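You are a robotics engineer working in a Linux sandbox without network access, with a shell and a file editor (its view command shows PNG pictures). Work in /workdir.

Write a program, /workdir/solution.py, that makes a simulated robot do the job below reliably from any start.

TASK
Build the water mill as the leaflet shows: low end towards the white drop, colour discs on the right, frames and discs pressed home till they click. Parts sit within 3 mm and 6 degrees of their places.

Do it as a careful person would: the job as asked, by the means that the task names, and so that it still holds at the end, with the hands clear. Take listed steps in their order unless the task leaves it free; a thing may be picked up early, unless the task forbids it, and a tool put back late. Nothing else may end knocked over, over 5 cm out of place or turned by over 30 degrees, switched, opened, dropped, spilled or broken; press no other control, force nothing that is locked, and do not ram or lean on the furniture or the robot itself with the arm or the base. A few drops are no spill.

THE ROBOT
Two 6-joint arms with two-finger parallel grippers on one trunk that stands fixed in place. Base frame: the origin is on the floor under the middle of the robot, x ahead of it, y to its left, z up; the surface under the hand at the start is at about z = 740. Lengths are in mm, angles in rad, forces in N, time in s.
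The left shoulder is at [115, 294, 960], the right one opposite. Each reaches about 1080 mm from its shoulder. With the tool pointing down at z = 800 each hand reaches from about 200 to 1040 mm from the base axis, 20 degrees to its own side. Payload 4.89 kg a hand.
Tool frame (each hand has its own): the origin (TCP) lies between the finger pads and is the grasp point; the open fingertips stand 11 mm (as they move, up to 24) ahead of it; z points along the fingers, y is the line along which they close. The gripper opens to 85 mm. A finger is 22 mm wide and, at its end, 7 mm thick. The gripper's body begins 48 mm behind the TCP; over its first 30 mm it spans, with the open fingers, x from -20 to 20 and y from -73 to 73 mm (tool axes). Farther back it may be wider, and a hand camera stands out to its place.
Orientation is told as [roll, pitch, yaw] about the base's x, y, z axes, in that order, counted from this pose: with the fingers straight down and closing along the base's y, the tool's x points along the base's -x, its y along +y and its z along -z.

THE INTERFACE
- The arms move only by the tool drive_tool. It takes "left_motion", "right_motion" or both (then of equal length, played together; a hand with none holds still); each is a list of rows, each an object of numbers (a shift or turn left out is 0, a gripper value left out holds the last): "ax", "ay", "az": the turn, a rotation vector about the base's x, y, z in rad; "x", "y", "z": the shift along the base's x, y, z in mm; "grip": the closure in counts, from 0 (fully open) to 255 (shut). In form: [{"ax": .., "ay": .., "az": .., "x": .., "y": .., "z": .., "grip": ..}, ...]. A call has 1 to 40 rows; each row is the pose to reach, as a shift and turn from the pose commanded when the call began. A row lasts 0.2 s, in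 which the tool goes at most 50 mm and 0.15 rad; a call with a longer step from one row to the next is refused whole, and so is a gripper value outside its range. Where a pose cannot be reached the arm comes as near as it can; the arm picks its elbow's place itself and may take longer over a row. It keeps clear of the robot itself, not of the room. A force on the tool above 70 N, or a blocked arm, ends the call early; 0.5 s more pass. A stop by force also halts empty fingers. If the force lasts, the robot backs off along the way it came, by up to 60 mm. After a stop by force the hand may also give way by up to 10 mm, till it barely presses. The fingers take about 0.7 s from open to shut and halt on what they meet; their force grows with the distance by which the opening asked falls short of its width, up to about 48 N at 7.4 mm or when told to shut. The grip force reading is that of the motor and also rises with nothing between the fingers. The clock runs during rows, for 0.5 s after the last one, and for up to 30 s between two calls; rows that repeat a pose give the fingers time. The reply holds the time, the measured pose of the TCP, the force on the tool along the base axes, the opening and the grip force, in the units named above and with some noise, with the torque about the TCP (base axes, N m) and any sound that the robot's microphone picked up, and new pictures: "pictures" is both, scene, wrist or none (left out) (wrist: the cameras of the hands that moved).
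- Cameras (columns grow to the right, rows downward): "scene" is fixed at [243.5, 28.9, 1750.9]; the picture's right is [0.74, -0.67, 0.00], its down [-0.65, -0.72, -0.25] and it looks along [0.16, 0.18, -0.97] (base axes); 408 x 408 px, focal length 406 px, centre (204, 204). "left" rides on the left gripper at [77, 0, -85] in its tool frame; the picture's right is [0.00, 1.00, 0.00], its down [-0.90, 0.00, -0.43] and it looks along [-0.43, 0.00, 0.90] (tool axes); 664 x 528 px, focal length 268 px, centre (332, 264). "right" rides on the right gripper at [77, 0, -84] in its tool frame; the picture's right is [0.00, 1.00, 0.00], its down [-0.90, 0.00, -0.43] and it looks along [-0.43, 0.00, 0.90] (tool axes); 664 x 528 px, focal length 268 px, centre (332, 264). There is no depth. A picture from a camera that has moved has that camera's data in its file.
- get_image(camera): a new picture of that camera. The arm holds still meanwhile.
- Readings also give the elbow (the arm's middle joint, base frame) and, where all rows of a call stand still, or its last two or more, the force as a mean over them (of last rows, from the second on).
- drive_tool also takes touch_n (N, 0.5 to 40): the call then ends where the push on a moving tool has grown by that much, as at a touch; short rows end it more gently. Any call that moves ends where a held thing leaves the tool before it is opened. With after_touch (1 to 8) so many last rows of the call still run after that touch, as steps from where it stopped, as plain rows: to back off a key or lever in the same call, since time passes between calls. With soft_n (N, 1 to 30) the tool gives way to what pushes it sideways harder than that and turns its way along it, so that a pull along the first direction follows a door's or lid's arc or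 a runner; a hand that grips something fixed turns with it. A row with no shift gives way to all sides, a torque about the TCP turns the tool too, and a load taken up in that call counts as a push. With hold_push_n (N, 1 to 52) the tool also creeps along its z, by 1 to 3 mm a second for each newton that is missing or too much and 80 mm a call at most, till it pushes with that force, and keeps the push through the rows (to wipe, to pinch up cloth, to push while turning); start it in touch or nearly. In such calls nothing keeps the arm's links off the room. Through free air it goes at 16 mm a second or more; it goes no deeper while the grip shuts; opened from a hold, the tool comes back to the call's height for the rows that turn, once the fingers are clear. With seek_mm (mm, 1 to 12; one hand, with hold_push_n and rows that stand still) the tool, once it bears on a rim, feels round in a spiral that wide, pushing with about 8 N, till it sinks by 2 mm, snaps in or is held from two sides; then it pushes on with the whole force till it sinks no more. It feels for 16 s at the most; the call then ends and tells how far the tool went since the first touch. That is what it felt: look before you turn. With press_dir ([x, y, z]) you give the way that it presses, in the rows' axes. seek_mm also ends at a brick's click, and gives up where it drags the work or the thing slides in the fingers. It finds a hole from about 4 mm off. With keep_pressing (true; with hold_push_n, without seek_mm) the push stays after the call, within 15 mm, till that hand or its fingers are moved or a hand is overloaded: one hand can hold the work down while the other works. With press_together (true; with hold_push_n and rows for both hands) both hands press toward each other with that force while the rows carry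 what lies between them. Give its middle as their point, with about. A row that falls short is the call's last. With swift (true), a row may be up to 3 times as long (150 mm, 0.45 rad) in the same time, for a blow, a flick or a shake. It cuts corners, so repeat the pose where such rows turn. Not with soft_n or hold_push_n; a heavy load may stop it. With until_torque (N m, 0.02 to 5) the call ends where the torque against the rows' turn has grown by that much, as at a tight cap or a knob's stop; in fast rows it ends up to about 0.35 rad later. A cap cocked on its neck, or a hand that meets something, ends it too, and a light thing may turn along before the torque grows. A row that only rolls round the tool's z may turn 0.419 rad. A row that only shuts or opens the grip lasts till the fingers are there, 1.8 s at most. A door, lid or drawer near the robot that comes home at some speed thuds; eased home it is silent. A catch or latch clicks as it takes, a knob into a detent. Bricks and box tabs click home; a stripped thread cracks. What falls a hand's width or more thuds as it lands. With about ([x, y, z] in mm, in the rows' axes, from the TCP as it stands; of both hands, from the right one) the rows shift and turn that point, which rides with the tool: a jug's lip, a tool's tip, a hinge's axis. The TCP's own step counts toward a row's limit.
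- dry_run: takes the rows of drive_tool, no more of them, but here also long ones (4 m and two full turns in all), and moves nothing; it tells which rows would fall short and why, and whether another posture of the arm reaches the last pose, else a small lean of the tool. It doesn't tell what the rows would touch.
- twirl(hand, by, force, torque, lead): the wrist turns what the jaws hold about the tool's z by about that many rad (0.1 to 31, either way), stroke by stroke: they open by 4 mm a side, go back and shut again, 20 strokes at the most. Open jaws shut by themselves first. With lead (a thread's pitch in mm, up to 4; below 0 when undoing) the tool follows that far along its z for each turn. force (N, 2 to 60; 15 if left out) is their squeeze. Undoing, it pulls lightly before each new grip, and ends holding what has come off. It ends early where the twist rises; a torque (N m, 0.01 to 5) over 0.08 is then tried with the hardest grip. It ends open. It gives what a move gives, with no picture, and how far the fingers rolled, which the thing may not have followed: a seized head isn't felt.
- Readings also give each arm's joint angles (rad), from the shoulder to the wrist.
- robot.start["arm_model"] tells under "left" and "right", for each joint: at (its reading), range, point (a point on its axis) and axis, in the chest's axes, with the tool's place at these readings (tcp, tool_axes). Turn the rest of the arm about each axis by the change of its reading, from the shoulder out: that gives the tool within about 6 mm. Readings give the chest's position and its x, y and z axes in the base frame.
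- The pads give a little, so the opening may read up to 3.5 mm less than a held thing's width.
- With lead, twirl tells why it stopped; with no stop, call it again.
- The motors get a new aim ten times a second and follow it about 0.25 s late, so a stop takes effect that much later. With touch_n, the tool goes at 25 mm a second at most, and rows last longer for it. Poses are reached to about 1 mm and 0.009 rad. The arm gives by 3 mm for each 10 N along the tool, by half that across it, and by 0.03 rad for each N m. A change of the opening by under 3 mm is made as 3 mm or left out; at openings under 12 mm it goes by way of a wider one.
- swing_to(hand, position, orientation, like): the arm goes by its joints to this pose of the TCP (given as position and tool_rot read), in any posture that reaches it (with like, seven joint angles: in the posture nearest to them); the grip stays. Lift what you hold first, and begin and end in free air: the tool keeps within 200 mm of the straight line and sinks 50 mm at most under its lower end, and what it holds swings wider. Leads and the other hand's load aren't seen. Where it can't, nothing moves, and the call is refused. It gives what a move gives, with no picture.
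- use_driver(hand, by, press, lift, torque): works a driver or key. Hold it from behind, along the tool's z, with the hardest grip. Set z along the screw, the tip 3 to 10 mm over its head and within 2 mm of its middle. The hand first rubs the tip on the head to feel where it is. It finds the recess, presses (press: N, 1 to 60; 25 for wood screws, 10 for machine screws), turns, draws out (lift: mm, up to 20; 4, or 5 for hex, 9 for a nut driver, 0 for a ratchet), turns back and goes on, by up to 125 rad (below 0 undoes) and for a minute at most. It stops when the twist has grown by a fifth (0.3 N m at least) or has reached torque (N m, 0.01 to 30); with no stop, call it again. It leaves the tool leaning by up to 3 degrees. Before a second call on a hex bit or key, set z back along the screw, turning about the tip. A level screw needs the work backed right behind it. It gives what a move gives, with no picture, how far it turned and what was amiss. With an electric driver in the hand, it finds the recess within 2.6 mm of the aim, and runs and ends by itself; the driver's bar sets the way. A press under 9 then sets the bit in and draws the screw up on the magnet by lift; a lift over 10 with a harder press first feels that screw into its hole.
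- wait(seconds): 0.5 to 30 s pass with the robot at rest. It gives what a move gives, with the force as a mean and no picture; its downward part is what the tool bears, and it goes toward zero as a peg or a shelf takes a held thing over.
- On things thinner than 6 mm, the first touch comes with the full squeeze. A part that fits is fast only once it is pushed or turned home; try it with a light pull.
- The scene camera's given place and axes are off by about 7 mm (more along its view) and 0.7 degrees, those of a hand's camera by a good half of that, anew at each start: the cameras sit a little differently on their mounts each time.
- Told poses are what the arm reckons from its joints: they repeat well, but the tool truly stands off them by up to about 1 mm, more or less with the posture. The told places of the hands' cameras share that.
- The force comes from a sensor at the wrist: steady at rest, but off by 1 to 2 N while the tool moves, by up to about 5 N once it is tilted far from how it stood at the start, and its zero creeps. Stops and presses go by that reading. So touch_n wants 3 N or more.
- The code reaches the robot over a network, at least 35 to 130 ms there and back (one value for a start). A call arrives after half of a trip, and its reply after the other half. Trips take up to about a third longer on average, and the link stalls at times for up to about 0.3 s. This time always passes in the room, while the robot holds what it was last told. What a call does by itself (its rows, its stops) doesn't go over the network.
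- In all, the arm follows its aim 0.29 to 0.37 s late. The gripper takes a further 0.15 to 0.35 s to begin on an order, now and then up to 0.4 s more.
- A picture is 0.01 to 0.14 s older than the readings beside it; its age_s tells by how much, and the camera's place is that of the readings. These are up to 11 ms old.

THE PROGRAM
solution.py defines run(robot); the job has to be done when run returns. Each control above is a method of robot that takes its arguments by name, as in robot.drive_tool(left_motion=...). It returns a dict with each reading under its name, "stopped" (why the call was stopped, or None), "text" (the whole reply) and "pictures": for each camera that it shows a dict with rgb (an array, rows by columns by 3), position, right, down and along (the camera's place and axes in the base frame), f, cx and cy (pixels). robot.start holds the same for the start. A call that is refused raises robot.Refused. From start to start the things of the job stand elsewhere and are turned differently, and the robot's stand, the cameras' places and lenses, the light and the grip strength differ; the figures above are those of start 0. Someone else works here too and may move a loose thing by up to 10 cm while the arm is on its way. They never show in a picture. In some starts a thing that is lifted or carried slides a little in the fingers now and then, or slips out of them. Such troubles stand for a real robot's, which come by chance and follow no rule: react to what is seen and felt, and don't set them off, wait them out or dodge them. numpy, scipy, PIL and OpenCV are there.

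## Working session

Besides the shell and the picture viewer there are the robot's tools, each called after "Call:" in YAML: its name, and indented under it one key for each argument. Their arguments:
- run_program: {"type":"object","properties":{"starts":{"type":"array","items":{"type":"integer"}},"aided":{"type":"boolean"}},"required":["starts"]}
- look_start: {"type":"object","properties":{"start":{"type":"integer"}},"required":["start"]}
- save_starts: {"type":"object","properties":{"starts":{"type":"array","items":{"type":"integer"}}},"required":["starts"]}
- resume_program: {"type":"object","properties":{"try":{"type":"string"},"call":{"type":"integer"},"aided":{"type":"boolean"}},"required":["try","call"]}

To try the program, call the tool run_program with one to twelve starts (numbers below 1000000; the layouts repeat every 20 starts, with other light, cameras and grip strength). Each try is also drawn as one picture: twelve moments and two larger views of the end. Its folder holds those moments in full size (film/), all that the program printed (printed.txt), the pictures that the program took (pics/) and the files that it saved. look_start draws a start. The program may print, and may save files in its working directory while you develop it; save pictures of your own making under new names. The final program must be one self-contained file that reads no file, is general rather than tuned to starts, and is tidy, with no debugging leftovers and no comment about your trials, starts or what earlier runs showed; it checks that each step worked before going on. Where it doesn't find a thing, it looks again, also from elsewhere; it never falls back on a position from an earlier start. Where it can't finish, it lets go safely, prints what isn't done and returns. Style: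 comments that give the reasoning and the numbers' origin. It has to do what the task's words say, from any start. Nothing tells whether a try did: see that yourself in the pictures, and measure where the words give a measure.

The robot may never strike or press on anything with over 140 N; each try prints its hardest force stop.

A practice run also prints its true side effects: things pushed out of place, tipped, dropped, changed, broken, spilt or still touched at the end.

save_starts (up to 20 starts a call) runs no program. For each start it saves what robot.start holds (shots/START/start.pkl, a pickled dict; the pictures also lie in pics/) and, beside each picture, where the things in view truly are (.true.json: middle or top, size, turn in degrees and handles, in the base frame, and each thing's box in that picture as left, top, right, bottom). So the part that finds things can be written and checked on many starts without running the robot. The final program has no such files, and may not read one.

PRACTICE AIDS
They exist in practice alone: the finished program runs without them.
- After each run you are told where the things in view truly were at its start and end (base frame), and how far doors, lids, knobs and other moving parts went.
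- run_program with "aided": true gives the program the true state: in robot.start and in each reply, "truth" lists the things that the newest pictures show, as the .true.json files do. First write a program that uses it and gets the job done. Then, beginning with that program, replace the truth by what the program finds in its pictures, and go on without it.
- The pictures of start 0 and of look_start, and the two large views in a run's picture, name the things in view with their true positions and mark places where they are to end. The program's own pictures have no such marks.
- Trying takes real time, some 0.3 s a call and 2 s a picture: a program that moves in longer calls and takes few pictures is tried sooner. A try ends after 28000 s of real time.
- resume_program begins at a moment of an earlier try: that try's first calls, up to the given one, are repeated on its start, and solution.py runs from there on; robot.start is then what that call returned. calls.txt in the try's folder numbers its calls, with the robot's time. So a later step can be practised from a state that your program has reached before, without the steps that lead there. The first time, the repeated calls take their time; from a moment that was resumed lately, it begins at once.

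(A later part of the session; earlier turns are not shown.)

```bash
cd /workdir && cat src/40_arms.py
```

```text
# ---------------------------------------------------------------------- arms

DOWN = pose(axes=np.diag([-1.0, 1.0, -1.0]))    # the tool at roll = pitch = yaw = 0
# The hand camera in the tool's axes, from the robot's description.
CAMERA = pose((77, 0, -85), np.array([[0, 1, 0], [-0.9018, 0, -0.4321], [-0.4321, 0, 0.9018]]).T)
FULL_OPENING = 85.0
ROLL_RANGE = 2.98       # of the last joint, which stops at 3.05


def tip_ahead(opening):
    """How far the fingertips stand ahead of the TCP: they swing on 55.5 mm links."""
    return -31 + np.sqrt(55.5 ** 2 - (opening / 2 - 6.5) ** 2)


def give(T, force):
    """How far beyond what it rests on the tool has to aim, to press with a force.

    The arm gives more along the tool than across it; the mm for each newton are
    measured ones, with the pads and the wrist's turn.
    """
    return 0.26 * force + 0.2 * (force @ T[:3, 2]) * T[:3, 2]


def leaning(lean, towards, spin=0.0):
    """A tool that points down, leaning by some degrees towards a heading.

    With no spin its camera is on the lower side and it closes level.
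    """
    return spun("z", towards) @ spun("y", -lean) @ spun("z", spin) @ DOWN


def posture(side, T):
    """Joint angles and balls (x, y, z, radius) of an arm for a tool pose, or None.

    The link lengths are those of robot.start["arm_model"]; the elbow is up.
    `side` is -1 for the left arm and 1 for the right.
    """
    base, z = np.array([60, -420 * side, 960.0]), T[:3, 2]
    wrist = T[:3, 3] - 241.8 * z
    x, y = (wrist - base)[:2]
    if np.hypot(x, y) < 200:
        return None
    yaw = np.arctan2(y, x) - side * np.arcsin(134 / np.hypot(x, y))
    ahead = np.array([np.cos(yaw), np.sin(yaw), 0])
    left = np.array([-ahead[1], ahead[0], 0])
    inward, link = side * left, unit(np.cross(z, left))
    bend = wrist - 100 * link
    forearm_end = bend - 127 * inward
    x, y = (forearm_end - base) @ ahead, forearm_end[2] - base[2]
    cosine = (x * x + y * y - 425 ** 2 - 392 ** 2) / (2 * 425 * 392)
    # Stay off the stretched and the folded elbow, and off the straight wrist.
    if not -0.86 < cosine < 0.93 or abs(z @ left) > 0.93:
        return None
    q3 = np.arccos(cosine)
    q2 = np.arctan2(x, y) - np.arctan2(392 * np.sin(q3), 425 + 392 * cosine)
    q4 = np.pi / 2 + q2 + q3 - np.arctan2(link @ ahead, link[2])
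    angles = np.array([side * yaw, q2, q3, (q4 + 1.3) % (2 * np.pi) - 1.3, np.arccos(z @ inward),
                       side * np.arctan2(link @ T[:3, 1], -link @ T[:3, 0])])
    elbow = base + 425 * (np.sin(q2) * ahead + np.cos(q2) * UP)
    links = [(base + 138 * inward, elbow + 138 * inward, 57, 7),
             (elbow + 27 * inward, elbow + 147 * inward, 60, 3),
             (elbow + 7 * inward, forearm_end, 43, 9),
             (forearm_end - 20 * inward, bend, 44, 4),
             (bend, wrist + 10 * link, 44, 3),
             (wrist - 20 * z, wrist + 150 * z, 42, 5)]
    balls = [np.insert(np.linspace(a, b, count), 3, radius, axis=1) for a, b, radius, count in links]
    return angles, np.vstack(balls)


def gripper_balls(T, opening):
    """Balls that cover the gripper and its camera."""
    half, tip = opening / 2, tip_ahead(opening)
    balls = [(0, 0, -70, 30), (77, 0, -85, 20), (50, 0, -100, 18)]
    for s in (-1, 1):
        balls += [(x, s * (half + 3.5), tip - back, 4) for x in (-7.5, 7.5) for back in (4, 14)]
        balls += [(x, s * (half + 7), tip - 27, 8) for x in (-5, 5)]
        balls += [(0, s * (half + 13), tip - 43, 15), (0, s * (half / 2 + 33), -42, 17),
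                  (0, s * (half / 6 + 47), -62, 20)]
    balls = np.array(balls)
    return np.c_[apply(T, balls[:, :3]), balls[:, 3]]


def skin_balls(shape, T):
    return np.insert(apply(T, shape.skin), 3, 1, axis=1)


class Hand:
    """What is known of one hand: measured pose T, commanded pose `aim`, its load."""

    def __init__(self, name, reply):
        self.name, self.side = name, -1 if name == "left" else 1
        self.cast, self.mount = colour_cast([reply["pictures"][name]]), np.eye(4)
        self.load, self.hold, self.width = None, None, None
        self.read(reply)
        self.aim, self.samples = self.T, 1

    def read(self, reply):
        axes = Rotation.from_euler("xyz", reply[self.name + "_tool_rot"]).as_matrix()
        self.T = pose(reply[self.name + "_position"], axes) @ DOWN
        self.force = np.array(reply[self.name + "_ft_force"])
        self.opening = reply[self.name + "_opening"]
        if self.load:
            self.load.T = self.T @ self.hold

    def track(self, sent):
        """Keeps `aim` up to date; `sent` is None if the robot changed it by itself.

        Rows count from the commanded pose, which is not told. The measured pose
        scatters round it by up to 1 mm, so free readings are averaged in.
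        """
        if sent is None:
            self.aim, self.samples = self.T, 1
            return
        self.aim = sent
        distance, angle = gap(self.T, sent)
        if distance < 2 and angle < 0.015 and norm(self.force) < 6:
            self.samples = min(self.samples + 1, 8)
            self.aim = blend(sent, self.T, 1 / self.samples)

    def carry(self, thing):
        """Notes how a thing sits in the fingers; None when it has been let go."""
        self.load, self.hold = thing, thing and inv(self.T) @ thing.T

    def fingers(self):
        tip, half = tip_ahead(self.opening), self.opening / 2
        pads = [(box(-12, 12, s * (half - 1), s * (half + 12), tip - 60, tip + 1), "dark", None) for s in (-1, 1)]
        return Thing(Shape("fingers", pads), self.T)

    def pads(self):
        """The dark inner faces of the fingers; only their far and end edges show sharply."""
        tip, pieces = tip_ahead(self.opening), []
        outline = [(-11, tip - 32), (-11, tip - 2.5), (-8.5, tip), (8, tip), (8, tip - 32)]
        for side in (-1, 1):
            y = side * self.opening / 2
            pieces += [(prism(outline, 1, y, y + 0.1 * side), "dark", 0),
                       (box(7, 9, y - 0.5, y + 0.5, tip - 33, tip + 1), "dark", None),
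                       (box(-12, 9, y - 0.5, y + 0.5, tip - 33, tip - 31), "dark", None)]
        return Thing(Shape("pads", pieces, "dark", spacing=1.0), self.T)

    def can_follow(self, poses):
        """Whether no joint jumps along a path, as it would past the end of its range."""
        arms = [posture(self.side, T) for T in poses]
        return None not in arms and np.abs(np.diff([angles for angles, _ in arms], axis=0)).max() < 0.7

    def balls(self, T, opening=None, laden=True):
        """The balls of arm, gripper and load at a pose; None if it is out of reach."""
        arm = posture(self.side, T)
        if arm is None or abs(arm[0][5]) > ROLL_RANGE:
            return None
        balls = [arm[1], gripper_balls(T, self.opening if opening is None else opening)]
        if laden and self.load:
            balls.append(skin_balls(self.load.shape, T @ self.hold))
        return np.vstack(balls)


def blend(A, B, share):
    """The pose a share of the way from A to B."""
    axes = turn(share * turn_of(B[:3, :3] @ A[:3, :3].T)) @ A[:3, :3]
    return pose(A[:3, 3] + share * (B[:3, 3] - A[:3, 3]), axes)


def line(A, B, pace=40.0, swing=0.13):
    """Rows straight from A to B, of at most `pace` mm and `swing` rad each."""
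    distance, angle = gap(A, B)
    count = max(1, int(np.ceil(max(distance / pace, angle / swing))))
    return [blend(A, B, (k + 1) / count) for k in range(count)]


def sweep(A, B, extra_turns, pace):
    """Rows from A to B that tip the tool's z the short way and roll it either way."""
    across = np.cross(A[:3, 2], B[:3, 2])
    tilt = unit(across) * np.arctan2(norm(across), A[:3, 2] @ B[:3, 2])
    roll = turn_of((turn(tilt) @ A[:3, :3]).T @ B[:3, :3])[2]
    roll -= extra_turns * 2 * np.pi * np.sign(roll)
    count = max(1, int(np.ceil(max(gap(A, B)[0] / pace, np.hypot(norm(tilt), roll) / 0.14))))
    return [pose(A[:3, 3] + t * (B[:3, 3] - A[:3, 3]), turn(t * tilt) @ A[:3, :3] @ turn([0, 0, t * roll]))
            for t in np.arange(1, count + 1) / count]


class Obstacles:
    """Convex blocks and balls, to measure an arm's distance from."""

    def __init__(self, blocks, balls=None):
        self.planes, self.balls = np.vstack(blocks), balls
        self.starts = np.cumsum([0] + [len(block) for block in blocks[:-1]])

    def distance(self, balls):
        """The least distance of some balls; -inf for None, a pose out of reach."""
        if balls is None:
            return -np.inf
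        heights = balls[:, :3] @ self.planes[:, :3].T + self.planes[:, 3]
        least = (np.maximum.reduceat(heights, self.starts, axis=1) - balls[:, 3:]).min()
        if self.balls is None:
            return least
        between = norm(balls[:, None, :3] - self.balls[:, :3], axis=2) - balls[:, 3:] - self.balls[:, 3]
        return min(least, between.min())

    def let_pass(self, stations, margin, ends=(np.inf, np.inf)):
        """Whether balls that move through some stations keep a margin all the way.

        At the two ends they need only keep `ends`, and a quarter more for each mm
        further on. No step is so long that they could jump a thin wall.
        """
        if any(balls is None for balls in stations):
            return False
        lengths = [norm(b - a, axis=1).max() + 1e-3 for a, b in zip(stations, stations[1:])]
        marks, gone = np.r_[0, np.cumsum(lengths)], 0.0
        while gone < marks[-1]:
            k = np.searchsorted(marks, gone, side="right") - 1
            balls = stations[k] + (gone - marks[k]) / lengths[k] * (stations[k + 1] - stations[k])
            needed = min(margin, ends[0] + gone / 4, ends[1] + (marks[-1] - gone) / 4)
            spare = self.distance(balls) - needed
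            if spare < -1:
                return False
            gone += max(spare, 4.0)
        return True


class Rig:
    """Moves the hands, keeping them clear of the room, the things and each other."""

    MARGIN = 12.0   # kept free on the way; the arms cut corners by a few mm

    def __init__(self, robot):
        self.robot = robot
        self.left, self.right = Hand("left", robot.start), Hand("right", robot.start)
        self.things, self.room, self.clicks = [], [], 0

    def other(self, hand):
        return self.right if hand is self.left else self.left

    def obstacles(self, hand, ignore=()):
        blocks = list(self.room)
        for thing in self.things:
            if thing is not hand.load and thing not in ignore:
                blocks += thing.blocks()
        other = self.other(hand)
        balls = other.balls(other.T)
        return Obstacles(blocks, np.array([[*other.T[:3, 3], 250.0]]) if balls is None else balls)

    def rows(self, hand, poses, grip=None):
        rows, turned = [], np.zeros(3)
        for T in poses:
            # Past half a turn, the rotation vector has to go on growing rather than flip.
            short = turn_of(T[:3, :3] @ hand.aim[:3, :3].T)
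            turned = min(short, short - 2 * np.pi * unit(short), key=lambda v: norm(v - turned))
            values = np.r_[T[:3, 3] - hand.aim[:3, 3], turned]
            rows.append(dict(zip(("x", "y", "z", "ax", "ay", "az"), map(float, values))))
            if grip is not None:
                rows[-1]["grip"] = int(round(255 * (1 - np.clip(grip / FULL_OPENING, 0, 1))))
        return rows

    def drive(self, paths, grip=None, **options):
        """Plays poses for one or both hands ({hand: poses}); `grip` is an opening."""
        motions = {hand.name + "_motion": self.rows(hand, poses, grip) for hand, poses in paths.items()}
        try:
            reply = self.robot.drive_tool(**motions, **options)
        except self.robot.Refused as refusal:
            raise Trouble(f"a move was refused: {refusal}")
        for hand in (self.left, self.right):
            hand.read(reply)
        self.clicks += any(sound in str(reply.get("heard")) for sound in ("snap", "click"))
        for hand, poses in paths.items():
            own = reply["stopped"] or gap(hand.T, poses[-1])[0] > 20
            hand.track(None if own else poses[-1])
        for hand in paths:
            if hand.load and ("left the tool" in str(reply["stopped"]) or hand.opening < hand.width - 5):
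                lost = hand.load
                self.things.remove(lost)
                hand.carry(None)
                raise Trouble(f"the {lost.shape.name} has left the fingers")
        return reply

    def follow(self, hand, poses, grip=None):
        """Plays a path through free air, and makes sure that the hand arrived."""
        for first in range(0, len(poses), 20):
            part = poses[first:first + 20]
            reply = self.drive({hand: part}, grip)
            if reply["stopped"] or gap(hand.T, part[-1])[0] > 6:
                hand.track(None)
                raise Trouble(f"the {hand.name} hand fell short: {reply['stopped'] or 'out of reach'}")

    def slide(self, hand, goal, pace=20.0):
        """Goes straight to a pose close by, on a way that the caller knows to be free."""
        self.follow(hand, line(hand.aim, goal, pace) + [goal])

    def feel(self, hand, goal, force, pace=5.0):
        """Goes straight towards a pose until it touches with a force; tells if it did."""
        poses = line(hand.aim, goal, max(pace, gap(hand.aim, goal)[0] / 38))
        return bool(self.drive({hand: poses}, touch_n=force)["stopped"])

    def grip(self, hand, opening):
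        self.drive({hand: [hand.aim] * 2}, opening)

    def reachable(self, hand, poses):
        """Asks the robot, which also knows where it would meet itself."""
        some = poses[::-1][::len(poses) // 30 + 1][::-1]
        try:
            text = self.robot.dry_run(**{hand.name + "_motion": self.rows(hand, some)})["text"]
        except self.robot.Refused:
            return False
        return "short" not in text

    def routes(self, hand, goal, opening=None):
        """Clear paths to a pose that go up, across and down; the lower and straighter ones first."""
        start, obstacles = hand.aim, self.obstacles(hand)
        opening, pace = max(hand.opening, opening or 0), 35.0 if hand.load else 48.0

        def room(T):
            return obstacles.distance(hand.balls(T, opening))

        def passes(poses, *limits):
            return obstacles.let_pass([hand.balls(T, opening) for T in poses], *limits)

        if room(goal) < 0:
            return
        # Straight up and down, the hand may stay as close to things as it is at the ends.
        close = min(room(start), 3), min(room(goal), 3)
        levels = [(start, goal)]
        for rise in (0, 15, 30, 45, 60, 80, 100, 125, 150, 180, 230):
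            top = max(start[2, 3], goal[2, 3]) + rise
            A, B = (shift(z=top - T[2, 3]) @ T for T in (start, goal))
            if passes([start] + line(start, A), close[0]) and passes([B] + line(B, goal), close[1]):
                levels.append((A, B))
        # Without a straight way, go by a place nearer to the robot.
        middle = (start[:2, 3] + goal[:2, 3]) / 2
        for via, (A, B), extra_turns in itertools.product(
                (None, middle - [90, 0], (480, -120 * hand.side), (380, -250 * hand.side)), levels, (0, 1)):
            across = sweep(A, B, extra_turns, pace)
            if via is not None:
                across = detour(A, across, np.r_[via, max(A[2, 3], B[2, 3])], pace)
            # The arm lags by a row or two, so it waits at the corners.
            up = line(start, A, pace) + [A, A] if A[2, 3] > start[2, 3] + 1 else []
            down = [B, B] + line(B, goal, pace) if B[2, 3] > goal[2, 3] + 1 else []
            path = up + across + down + [goal]
            if passes([A] + across, self.MARGIN, (room(A), room(B))) and hand.can_follow([start] + path):
                yield path

    def travel(self, hand, goal, opening=None):
        """Goes to a pose by a clear path; tells whether there was one."""
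        for path in itertools.islice(self.routes(hand, goal, opening), 4):
            if self.reachable(hand, path):
                self.follow(hand, path, opening)
                return True
        return False

    def look(self, hand):
        picture = self.robot.get_image(camera=hand.name)["pictures"][hand.name]
        view = View(picture, hand.cast, hand.mount)
        view.hiders, view.pads = [self.left.fingers(), self.right.fingers()], hand.pads()
        return view

    def look_at(self, hand, point, sights):
        """A view of a point from the first sight (heading, elevation, distance) in reach."""
        obstacles = self.obstacles(hand)
        for (towards, elevation, distance), roll in itertools.product(sights, (0, 35, -35)):
            # The point goes 12 degrees off the picture's middle, away from the fingers.
            sight = spun("z", towards) @ spun("y", 90 + elevation) @ spun("z", roll + 90)
            camera = shift(*point) @ sight @ shift(z=-distance) @ spun("x", -12)
            T = camera @ inv(CAMERA)
            if obstacles.distance(hand.balls(T, FULL_OPENING)) > self.MARGIN and self.travel(hand, T):
                if hand.opening < FULL_OPENING - 5:     # open fingers hide least
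                    self.grip(hand, FULL_OPENING)
                return self.look(hand)
        return None


def detour(start, poses, via, pace):
    """The turns of a path, played along two straight legs through a place."""
    corners = np.array([start[:3, 3], via, poses[-1][:3, 3]])
    lengths = np.r_[0, np.cumsum(norm(np.diff(corners, axis=0), axis=1))]
    poses, count = [start] + poses, max(len(poses), int(np.ceil(lengths[-1] / pace)))
    path = []
    for t in np.arange(1, count + 1) / count:
        k = min(int(t * (len(poses) - 1)), len(poses) - 2)
        axes = blend(poses[k], poses[k + 1], t * (len(poses) - 1) - k)[:3, :3]
        path.append(pose([np.interp(t * lengths[-1], lengths, c) for c in corners.T], axes))
    return path
```

```bash
cd /workdir && cat src/50_bench.py src/55_grips.py
```

```text
# ----------------------------------------------------------------- the bench

# The height of each part's origin where it is laid out (in the rack, on the
# chocks, in the socket or on the tray), and the headings that look different.
LAID_OUT = {FRAME: (TABLE + 9, range(0, 360, 6)), FRAME_PAIR: (TABLE + 9, range(0, 360, 6)),
            WHEEL: (TABLE + 47, range(0, 360, 12)), DISC: (TRAY_FLOOR, [0]),
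            BRIDGE: (TRAY_FLOOR, range(0, 360, 12)), HOPPER: (TABLE + 8, range(0, 180, 12)),
            STRAINER: (TRAY_FLOOR, range(0, 180, 12))}
STANDS = {FRAME_PAIR: RACK, WHEEL: CHOCKS, HOPPER: SOCKET}
PARTS = (FRAME, FRAME, WHEEL, WHEEL, BRIDGE, HOPPER, DISC, DISC, STRAINER)
# Sights of (heading, elevation, distance) at the table to the left (1) and right (-1) of the basin.
SIGHTS = {-1: [(-35, 60, 430), (-15, 55, 430), (0, 50, 430), (-35, 60, 500)],
          1: [(90, 55, 420), (75, 55, 420), (60, 55, 420), (75, 55, 500)]}


def block(x0=-3000, x1=3000, y0=-3000, y1=3000, z0=0, z1=3000):
    return faces(box(x0, x1, y0, y1, z0, z1))


def righted(shape, T):
    """The same pose; for a round part, the one of its like poses whose z (a disc's x) is highest."""
    if shape.axis is None:
        return T
    return max((T @ spun("xyz"[shape.axis], angle) for angle in range(360)),
               key=lambda T: T[2, 0 if shape is DISC else 2])


class Bench(Rig):
    """Finds the things on the table and keeps track of them."""

    def __init__(self, robot):
        super().__init__(robot)
        self.basin, self.mill, self.trays, self.walls = None, [], {}, []
        # The left wall is not nearer than the arm reaches out at the start.
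        balls = self.left.balls(self.left.T)
        self.wall = (balls[:, 1] + balls[:, 3]).max() if balls is not None else 0.0

    def loose(self, *shapes):
        return [t for t in self.things if t.shape in shapes and t not in (*self.mill, self.left.load)]

    def missing(self):
        """The shapes of the parts whose places are not known."""
        shapes = list(PARTS)
        for thing in self.things:
            if thing.shape in shapes:
                shapes.remove(thing.shape)
        return shapes

    def furnish(self):
        """Sets the room's blocks from the places of the basin and the trays.

        The table stands along a wall on the left, with a kitchen counter and
        its oven on the right and the leaflet leaning on the wall behind. Each
        block is drawn at the nearest that these come to the trays. Until a tray
        is found, a high block covers where it and its parts may be.
        """
        x, y = self.basin.place[:2]
        self.room = [block(z1=TABLE)]
        if 1 in self.trays:
            left = self.trays[1].place
        else:
            left = (x - 60, y + 250)
            self.room.append(block(x0=x - 230, y0=y + 150, z1=TABLE + 190))
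        if -1 in self.trays:
            right = self.trays[-1].place
        else:
            right = (x - 75, y - 250)
            self.room.append(block(x0=x - 230, y1=y - 120, z1=TABLE + 90))
        self.walls = [block(y0=max(self.wall + 5, left[1] + 145)),
                      block(x0=right[0] - 200, y1=right[1] - 160, z1=912),
                      block(x0=right[0] - 50, y1=right[1] - 245, z1=1200)]
        for rear, middle in ((x + 145, y), (left[0] + 180, left[1]), (right[0] + 180, right[1])):
            slope = [(rear, TABLE), (rear + 190, 1005), (rear + 190, 3000), (3000, 3000), (3000, TABLE)]
            self.walls.append(faces(prism(slope, 1, middle - 140, middle + 140)))
        self.room += self.walls

    def on_table(self, points, beyond=0.0):
        """Which points are at most some way inside the walls, the counter and the leaflet."""
        return np.all([(points @ planes[:, :3].T + planes[:, 3]).max(-1) > -beyond for planes in self.walls], axis=0)

    def park(self, hand):
        """Takes a hand out of the other's way, to beside the trunk."""
        for x, y, z in ((290, 380, 1120), (330, 300, 1150), (350, 220, 1200), (400, 150, 1250)):
            T = shift(x, -y * hand.side, z) @ DOWN
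            if gap(hand.T, T)[0] < 10 or self.travel(hand, T):
                return
        raise Trouble(f"the {hand.name} hand has no way back")

    # ---- the first look round

    def spot_basin(self):
        """Roughly where the basin is: the largest patch of its blue on the table."""
        poses = poses_around(shift(600, 200, TABLE), 420, range(0, 180, 15), 20)
        pictures = self.robot.start["pictures"]
        self.room = [block(z1=TABLE), block(x0=250, z1=TABLE + 190), block(y0=self.wall + 5)]
        for hand in (None, self.right, self.left):
            if hand:    # it may have hidden the basin
                self.park(hand)
                pictures = {name: self.robot.get_image(camera=name)["pictures"][name] for name in pictures}
            for name in ("scene", "right", "left"):
                view = View(pictures[name], colour_cast([pictures[name]]))
                for T in best_poses(view, BASIN, poses, 1, 30, least=0.35):
                    return Thing(BASIN, T)
        raise Trouble("the basin is not to be seen")

    def find_mill(self, view):
        """Seeks the basin far round its last place, its -x end at the white drop; tells if it is found."""
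        poses = poses_around(levelled(self.basin.T), 150, range(0, 180, 5), 10)
        hiders = [t for t in (self.left.load,) if t]
        found = search(view, BASIN, poses, hiders, count=5, apart=20, sigma=(15, 15, 5, 0.01, 0.01, 0.2))
        if not found or found[0][0] < (0.5 if len(self.mill) == 1 else 0.3):
            return False
        ways = [levelled(found[0][1].T) @ spun("z", half_turn) for half_turn in (0, 180)]
        if self.trays:      # it is only pushed about, not turned round
            T = min(ways, key=lambda T: gap(T, self.basin.T)[1])
        else:
            drop = np.insert(circle(4, 8, (DROP_X, 0)), 2, BASIN_FLOOR, axis=1)
            white = [view.share("white", apply(T, drop)) for T in ways]
            if max(white) < min(white) + 0.4:
                return False
            T = ways[int(np.argmax(white))]
        T[2, 3] = TABLE
        change = T @ inv(self.basin.T)
        for thing in self.mill:
            thing.T = change @ thing.T
        return True

    def survey(self):
        """Finds the basin, the trays and the parts, and the left camera's true mount."""
        self.basin, self.trays = self.basin or self.spot_basin(), {}
        self.things, self.mill = [self.basin], [self.basin]
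        self.furnish()
        self.park(self.right)
        hand = self.left
        for towards in (0, 45, 90):
            view = self.look_at(hand, self.basin.place, [(towards, 68, 340), (towards, 55, 340)])
            if view and self.find_mill(view):
                break
        else:
            raise Trouble("the basin's white drop is not to be seen")
        self.furnish()
        # The trays flank the basin. Seen from four sides, it also shows how the camera sits.
        over_wheels = self.look_aside(-1)
        close = self.look_at(hand, self.basin.middle, [(45, 50, 250), (30, 55, 270), (60, 60, 270)])
        over_frames = self.look_aside(1)
        views = [v for v in (view, over_wheels, close, over_frames) if v]
        body = Body([self.basin], self.basin.T, (15, 15, 0.4, 0.002, 0.002, 0.1))
        mount = fit(views, [body], reaches=(14, 10, 8, 6, 6, 4, 3, 2, 2), calibrate=True)
        if body.support < 0.7 or not (over_wheels and over_frames):
            raise Trouble("the basin does not show clearly")
        hand.mount = mount
        for view in views:
            view.mount, view.T = mount, view.told @ mount
        self.take_stock(over_frames, 1, (FRAME_PAIR, BRIDGE, DISC, DISC))
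        self.take_stock(over_wheels, -1, (HOPPER, WHEEL, WHEEL, STRAINER))

    def look_aside(self, side):
        return self.look_at(self.left, self.basin.place + [0, 170 * side, 20], SIGHTS[side])

    def take_stock(self, view, side, shapes):
        """Finds the left (1) or right (-1) tray and the parts laid out on it."""
        guess = shift(*self.basin.place[:2], TABLE) @ shift(y=265 * side)
        found = search(view, TRAY, poses_around(guess, 120, range(-12, 13, 3), 8), self.things, count=3)
        if not found:
            raise Trouble("a tray is not to be seen")
        tray = self.trays[side] = found[0][1]
        self.things.append(tray)
        self.furnish()
        parts = []
        for shape in shapes:
            thing = self.find(view, shape, tray.place, 280)
            if thing:
                new = [Thing(FRAME, thing.T @ shift(y=y)) for y in RACK_Y] if shape is FRAME_PAIR else [thing]
                parts += new
                self.things += new + ([Thing(STANDS[shape], thing.T)] if shape in STANDS else [])
        if parts:   # now that it is known what hides what, all fit better
            fit([view], [resting([t], LAID_OUT[t.shape][0]) for t in parts], self.things, (6, 4, 3, 2))

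    def find(self, view, shape, near, radius, instead_of=None, to_beat=0.0):
        """A thing of a shape, standing as it was laid out, that is not yet known."""
        height, headings = LAID_OUT[shape]
        known = [t for t in self.things if t is not instead_of]
        poses = poses_around(shift(near[0], near[1], height), radius, headings, 8 if radius > 60 else 5)
        free = self.on_table(poses[:, :3, 3], 20)
        for twin in (t for t in known if t.shape is shape):
            free &= norm(poses[:, :3, 3] - twin.place, axis=1) > 35
        found = search(view, shape, poses[free], known, count=5) if free.any() else []
        if found and shape is WHEEL:    # only the white axle tells its two ends apart
            ways = np.array([found[0][1].T @ spun("z", half_turn) for half_turn in (0, 180)])
            found = search(view, shape, ways, known, count=2)
        return found[0][1] if found and found[0][0] > max(0.55, to_beat) else None

    # ---- looking again

    def confirm(self, views, thing):
        """Fits a loose thing where it was last seen, and gives its support; 1 if it is hidden."""
        before = thing.T
        if thing.level:
            body = resting([thing], LAID_OUT[thing.shape][0])
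        else:   # how it is turned is known from close views from several sides
            body = floating(thing, (3, 3, 3, 0.003, 0.003, 0.003))
        fit(views, [body], self.things, (8, 6, 4, 3, 2, 2))
        if body.count <= 30 or body.support < 0.5:
            thing.T = before
        return body.support if body.count > 30 else 1.0

    def refind(self, view, thing):
        """Makes sure of a loose thing's pose just before it is grasped."""
        support = self.confirm([view], thing)
        # A fair fit may still be a wrong one, as when it is off by one row of the strainer's holes.
        found = thing.level and support < 0.85 and self.find(view, thing.shape, thing.place, 30, thing, support)
        if found:
            thing.T = found.T
        elif support < 0.5:
            self.forget(thing)
            raise Trouble(f"the {thing.shape.name} is not where it was")

    def measure(self, hand, with_mill=True):
        """Fits the held part and the mill in one picture; either may have been shifted."""
        view, load = self.look(hand), hand.load
        others = [t for t in self.things if t is not load]
        for second_try in (False, True):
            before = [t.T for t in (load, *self.mill)]
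            held, mill = Body([load], hand.T, IN_HAND), resting(self.mill, TABLE)
            fit([view], [held, mill] if with_mill else [held], others, (8, 6, 4, 3, 2, 2))
            slid, moved = held.count > 30 and held.support < 0.55, mill.count > 60 and mill.support < 0.4
            if slid or held.count <= 30:
                load.T = before[0]
            if moved or mill.count <= 60:
                for thing, T in zip(self.mill, before[1:]):
                    thing.T = T
            if not (slid or moved) or second_try:
                break
            if slid:
                slides = itertools.product(range(-21, 22, 3), range(-21, 22, 3), np.radians(range(-45, 46, 5)))
                poses = np.array([hand.T @ step(np.array([x, 0, z, 0, a, 0])) @ hand.hold for x, z, a in slides])
                for _, found in search(view, load.shape, poses, others, 6, 6, IN_HAND, hand.T)[:1]:
                    load.T = found.T
            if moved:
                self.find_mill(view)
        hand.carry(load)
        if slid or moved:
            raise Trouble(f"the {load.shape.name if slid else 'mill'} is not where it was")

    def misplaced(self, views, thing, slack):
        """Whether the views show a part of the mill more than `slack` mm or 5 degrees off its place."""
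        goal = inv(self.basin.T) @ thing.T
        part = floating(thing, (4, 4, 4, 0.04, 0.04, 0.04))
        fit(views, [part, resting([t for t in self.mill if t is not thing], TABLE)], self.things)
        seen, thing.T = Thing(thing.shape, thing.T), self.basin.T @ goal
        off = norm(seen.middle - thing.middle) > slack or gap(seen.T, thing.T)[1] > np.radians(5)
        return part.count > 30 and (off or part.support < 0.35)

    def look_round(self, point, distance, count=3):
        """Views of a point from several sides, as far apart as the arm can get."""
        views, headings = [], []
        for towards in (10, 90, -60, 130, 50, -25, 170, -100):
            if len(views) < count and all(abs(towards - other) > 30 for other in headings):
                sights = [(towards, elevation, distance + more) for more in (0, 70) for elevation in (55, 68, 42)]
                view = self.look_at(self.left, point, sights)
                if view:
                    views.append(view)
                    headings.append(towards)
        return views

    def review(self):
        """Looks over the whole table, and hunts for each part that is not where it was."""
        ahead = self.look_at(self.left, self.basin.middle, [(0, 65, 470), (20, 55, 470), (45, 55, 470)])
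        views = [view for view in (ahead, self.look_aside(-1), self.look_aside(1)) if view]
        if not views:
            raise Trouble("the hand finds no way to look from")
        for view in views:
            before, mill = [t.T for t in self.mill], resting(self.mill, TABLE)
            fit(views, [mill], self.things)
            if mill.support > 0.4:
                break
            for thing, T in zip(self.mill, before):
                thing.T = T
            self.find_mill(view)
        self.furnish()
        # The frames go first, since a fallen one may cover other parts.
        for shape in dict.fromkeys(PARTS):
            doubted = [t for t in self.mill if t.shape is shape and not t.fast and self.misplaced(views, t, 5)]
            doubted += [t for t in self.loose(shape) if self.confirm(views, t) < 0.6]
            for thing in doubted:
                self.forget(thing)
            while shape in self.missing() and self.hunt(views, shape, doubted):
                pass

    def forget(self, thing):
        self.things, self.mill = ([t for t in known if t is not thing] for known in (self.things, self.mill))

    def hunt(self, views, shape, former):
        """Takes a close look at the largest stray patches of a part's colour; tells if one is the part."""
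        spots = []
        for view in views:
            for area, middle, _ in itertools.islice(blobs(view.stray(shape, self.things, self.basin.place)), 20):
                eye, ray = view.T[:3, 3], view.rays(middle)
                point = eye + ray * (TABLE + shape.radius / 2 - eye[2]) / min(ray[2], -0.1)
                size = area / (view.scale_at(point) * shape.radius) ** 2
                if 0.1 < size < 6 and norm(point - self.basin.place) < 520 and self.on_table(point, 40):
                    spots.append((min(size, 1.0), point))
        # A patch counts the more, the more views agree on it.
        spots.sort(key=lambda spot: -sum(size for size, point in spots if norm(point - spot[1]) < 50))
        tried = []
        for _, point in spots:
            if len(tried) < 3 and all(norm(point - other) > 70 for other in tried):
                tried.append(point)
                if self.examine(shape, point, former):
                    return True
        return False

    def examine(self, shape, point, former):
        """Looks from close by for parts of a shape near a point; tells if it found one.

        `former` are such parts at their last known poses.
        """
        # However the part lies there, it is within this block.
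        (x, y, z), r = point, shape.radius
        self.room.append(block(x - r, x + r, y - r, y + r, z1=z + r + 10))
        try:
            views = self.look_round(point, 210 + r)
        finally:
            self.room.pop()
        found = []
        while shape in self.missing() and (thing := self.recognise(views, shape, point, former)):
            self.things.append(thing)
            found.append(thing)
        if len(found) > 1:      # one may lean on the other
            fit(views, [floating(thing, LYING) for thing in found], self.things)
        return bool(found)

    def recognise(self, views, shape, near, former):
        """A part that some close views show near a point, in whatever pose; or None."""
        patches = [patch for view in views for patch in [Patch(view, shape, self.things, near)] if patch.own.any()]
        if len(patches) < 2:
            return None
        guesses = tumble(patches, shape, near)
        if shape.axis is not None:  # its patch is the same with the ends swapped
            middle = shift(*shape.patch_points.mean(0) * np.eye(3)[shape.axis])
            guesses += [T @ middle @ spun("x", 180) @ inv(middle) for T in guesses[:3]]
        guesses += [thing.T for thing in (self.find(patches[0].view, shape, near, 60), *former) if thing]
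        twins, rated = [t for t in self.things if t.shape is shape], []
        for T in guesses:
            thing = Thing(shape, T, level=False)
            body = floating(thing, LYING)
            fit(views, [body], self.things, (14, 10, 8, 6, 6, 4, 3, 2, 2))
            for view in views:
                view.T = view.told @ view.mount
            likeness = np.mean([patch.likeness(thing) for patch in patches])
            if body.support > 0.45 and likeness > 0.35 and apply(thing.T, shape.skin)[:, 2].min() > TABLE - 4 \
                    and all(norm(thing.middle - twin.middle) > 11 for twin in twins):
                rated.append((body.support + likeness, thing))
        if not rated:
            return None
        thing = max(rated, key=lambda pair: pair[0])[1]
        thing.T = righted(shape, thing.T)
        return thing


# --------------------------------------------------------- grips and places

class Grip:
    """The tool's pose T in a part's axes, the width held, and the openings to come and go with."""

    def __init__(self, tip, axes, width, opening, parting):
        self.T = shift(*tip) @ axes @ shift(z=-tip_ahead(width))
        self.width, self.opening, self.parting = width, opening, parting


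def frame_grips(leans=(55, 50, 45, 40, 35, 30, 25, 62, 70, 80, 90, 12, 0)):
    """By a horn beside the upper notch, one finger in the notch.

    The wall behind the rack leaves the wrist no room for a grip by the faces. The
    front horn is above the frame's centre of mass. Only a finger's last 10 mm are
    thin enough for the notch, and only close to the horn, so the hand is set
    0.85 mm off the horn's middle, 8 mm beyond its top corner. The more the tool
    leans, the further the pads reach down the horn: 12 mm at 55 degrees, the most
    at which it still passes over the other frame. The rest are for fallen frames.
    """
    grips = []
    for (x, width), lean, side in itertools.product(((-1.7, 26.4), (50.2, 51.3)), leans, (1, -1)):
        axes = leaning(lean, 90 * side)
        # The pads stay off the notch's floor and short of the far face, the holders off the near one.
        lower = np.interp(lean, (55, 66, 105, 135), (3, 6, 6.9, 2.1))
        depth = np.interp(lean, (90, 135), (7.8, -1.2))
        tip = apply(shift(x, -6 * side, 158) @ axes, (lower, 0, depth))
        # Between 25 and 45 degrees, a camera on top would see the frame edge on.
        for spin in (180, 0) if lean > 45 else (0, 180):
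            grips.append(Grip(tip, axes @ spun("z", spin), width, width + 3.1, width + 3.1))
    return grips


def wheel_grips():
    """By the side plates, the fingertips 4 mm short of the hub."""
    return [Grip(apply(axes, (0, 0, -12)), axes, 2 * WHEEL_HALF, 62, 54)
            for spin in (0, 180) for lean in (0, 15, -15, 30, -30, 42, -42)
            for axes in [leaning(lean, 0, spin)]]


def disc_grips(leans=(55, 61, 49), side=np.eye(4)):
    """By the rim, the fingers' lowest corners 1 mm above the tray.

    The more the tool leans here, the more upright it is once the disc is turned
    on edge. The camera is on the upper side, where it looks at the face.
    """
    grips = []
    for lean, towards in itertools.product(leans, sorted(range(-90, 270, 15), key=lambda a: abs(a - 90))):
        axes = side @ spun("z", towards) @ shift(2, 0, 1) @ leaning(lean, 0, 180)
        grips.append(Grip(apply(axes, (11, 0, 0)), pose(axes=axes[:3, :3]), 2 * DISC_RADIUS, 64, 60))
    return grips


def block_grips(x, y, floor, towards, width, spare=16):
    """Across an upright block or wall, the fingers' lowest corners just above `floor`."""
    return [Grip((x, y, floor + 11 * abs(np.sin(np.radians(lean)))), leaning(lean, towards, spin),
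                 width, width + spare, width + 12)
            for lean in (0, 12, -12, 24, -24, 36, -36, 48, -48, 60, -60) for spin in (0, 180)]


def pinches(point, axis, width):
    """From all round a closing axis, the fingertips 6 mm beyond a point."""
    closing = {"x": spun("z", 90), "y": np.eye(4), "z": spun("x", 90)}[axis]
    return [Grip(apply(shift(*point) @ axes, (0, 0, 6)), axes, width, width + 14, width + 12)
            for angle in range(0, 360, 15) for spin in (0, 180)
            for axes in [closing @ spun("y", angle) @ spun("z", spin)]]


def spare_grips(shape):
    """Grips that cannot put a part into the mill, but can turn it over or move it."""
    if shape is FRAME:
        return frame_grips((105, 120, 135))
    if shape is DISC:
        back = shift(z=DISC_THICK) @ spun("x", 180)
        return disc_grips((0, 30)) + disc_grips((45, 55, 30, 0), back)
    both = (1, -1)
    spots = {BRIDGE: [((x, s * SLOT_Y, 9), "y", 20) for s in both for x in (-25, 35)]      # rails
             + [((-20, s * y, 38.5), "x", 54) for s in both for y in (0, 50)]              # deck
             + [((-15, s * 54, 20.75), "z", 41.5) for s in both],                          # sides
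             HOPPER: [((0, 0, 8), "x", 20), ((0, 0, 8), "y", 20)] + [((0, s * 38, 62), "x", 56) for s in both],
             STRAINER: [((0, 0, 27), "y", 14), ((0, 0, 27), "x", 26)] + [((0, y, 2), "x", 49) for y in (-36, 0, 36)]}
    return [grip for spot in spots.get(shape, []) for grip in pinches(*spot)]


def rests(shape):
    """The ways in which a part may be set down on a flat place, the upright one first."""
    if shape is DISC:
        return [np.eye(4)] + [spun("x", 90) @ spun("z", angle) for angle in range(0, 360, 15)]
    if shape is HOPPER:     # it lies on a face of its funnel
        return [spun("x", 53.5), spun("x", -53.5), spun("y", 71.6), spun("y", -71.6)]
    if shape in (BRIDGE, STRAINER):
        return [np.eye(4)] + [spun(axis, angle) for axis in "xy" for angle in (90, -90)]
    return [np.eye(4)]


class Place:
    """Where a part goes in the mill's axes, and how.

    `goals` are the poses that are all the same to the mill. The part comes from
    the direction `way` and may first meet the mill `entry` mm before its goal.
    """

    def __init__(self, name, shape, grips, goals, entry, way=UP):
        self.name, self.shape, self.grips = name, shape, grips
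        self.goals, self.entry, self.way = goals, entry, np.array(way, float)
        self.exit = UP * 45 if self.way @ UP else self.way * 25 + UP * 15     # for the open hand
        self.clicks = shape in (FRAME, DISC)
        self.thing, self.presses = None, 0


def leaflet():
    """The places of the parts, in the leaflet's order."""
    def turns(T, axis, degrees):
        return [T @ spun(axis, angle) for angle in range(0, 360, degrees)]

    slots = [shift(SLOT_X, y, SLOT_FLOOR) for y in (SLOT_Y, -SLOT_Y)]
    axles = [shift(SLOT_X + x, 0, SLOT_FLOOR + floor + AXLE_RADIUS) for x, floor, _ in NOTCHES]
    bridge = shift(SLOT_X + PIN_X - HOLE_X, 0, SLOT_FLOOR + FRAME_TOP)
    hopper = bridge @ shift(COLLAR_X, 0, COLLAR_TOP - HOPPER_NECK)
    places = [Place(f"{which} frame", FRAME, frame_grips(), slots, SLOT_TOP - SLOT_FLOOR)
              for which in ("first", "second")]
    places += [Place(f"{which} wheel", WHEEL, wheel_grips(), turns(axle, "y", 15), top - floor + 3)
               for which, axle, (_, floor, top) in zip(("lower", "upper"), axles, NOTCHES)]
    places += [Place(f"{which} disc", DISC, disc_grips(),
                     turns(axle @ shift(y=LONG_END + DISC_BORE) @ spun("x", 90), "z", 15), DISC_BORE, (0, -1, 0))
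               for which, axle in zip(("lower", "upper"), axles)]
    by_collar = block_grips(COLLAR_X, 0, 43, 0, 34) + block_grips(COLLAR_X, 0, 43, 90, 34)
    by_rim = block_grips(0, 0, HOPPER_TOP - 16, 90, 56)
    for x, y, towards in ((0, 49, 0), (0, -49, 0), (27, 0, 90), (-27, 0, 90)):
        by_rim += block_grips(x, y, HOPPER_TOP - 15, towards, 2)
    by_tab = block_grips(0, 0, TAB_TOP - 22, 0, 14, 20) + block_grips(0, 0, TAB_TOP - 18, 90, 26)
    return places + [
        Place("bridge", BRIDGE, by_collar, [bridge], PIN_TOP - FRAME_TOP),
        Place("hopper", HOPPER, by_rim, turns(hopper, "z", 180), HOPPER_NECK),
        Place("strainer", STRAINER, by_tab, turns(hopper @ shift(z=STRAINER_SEAT), "z", 180),
              HOPPER_TOP - STRAINER_SEAT)]
```

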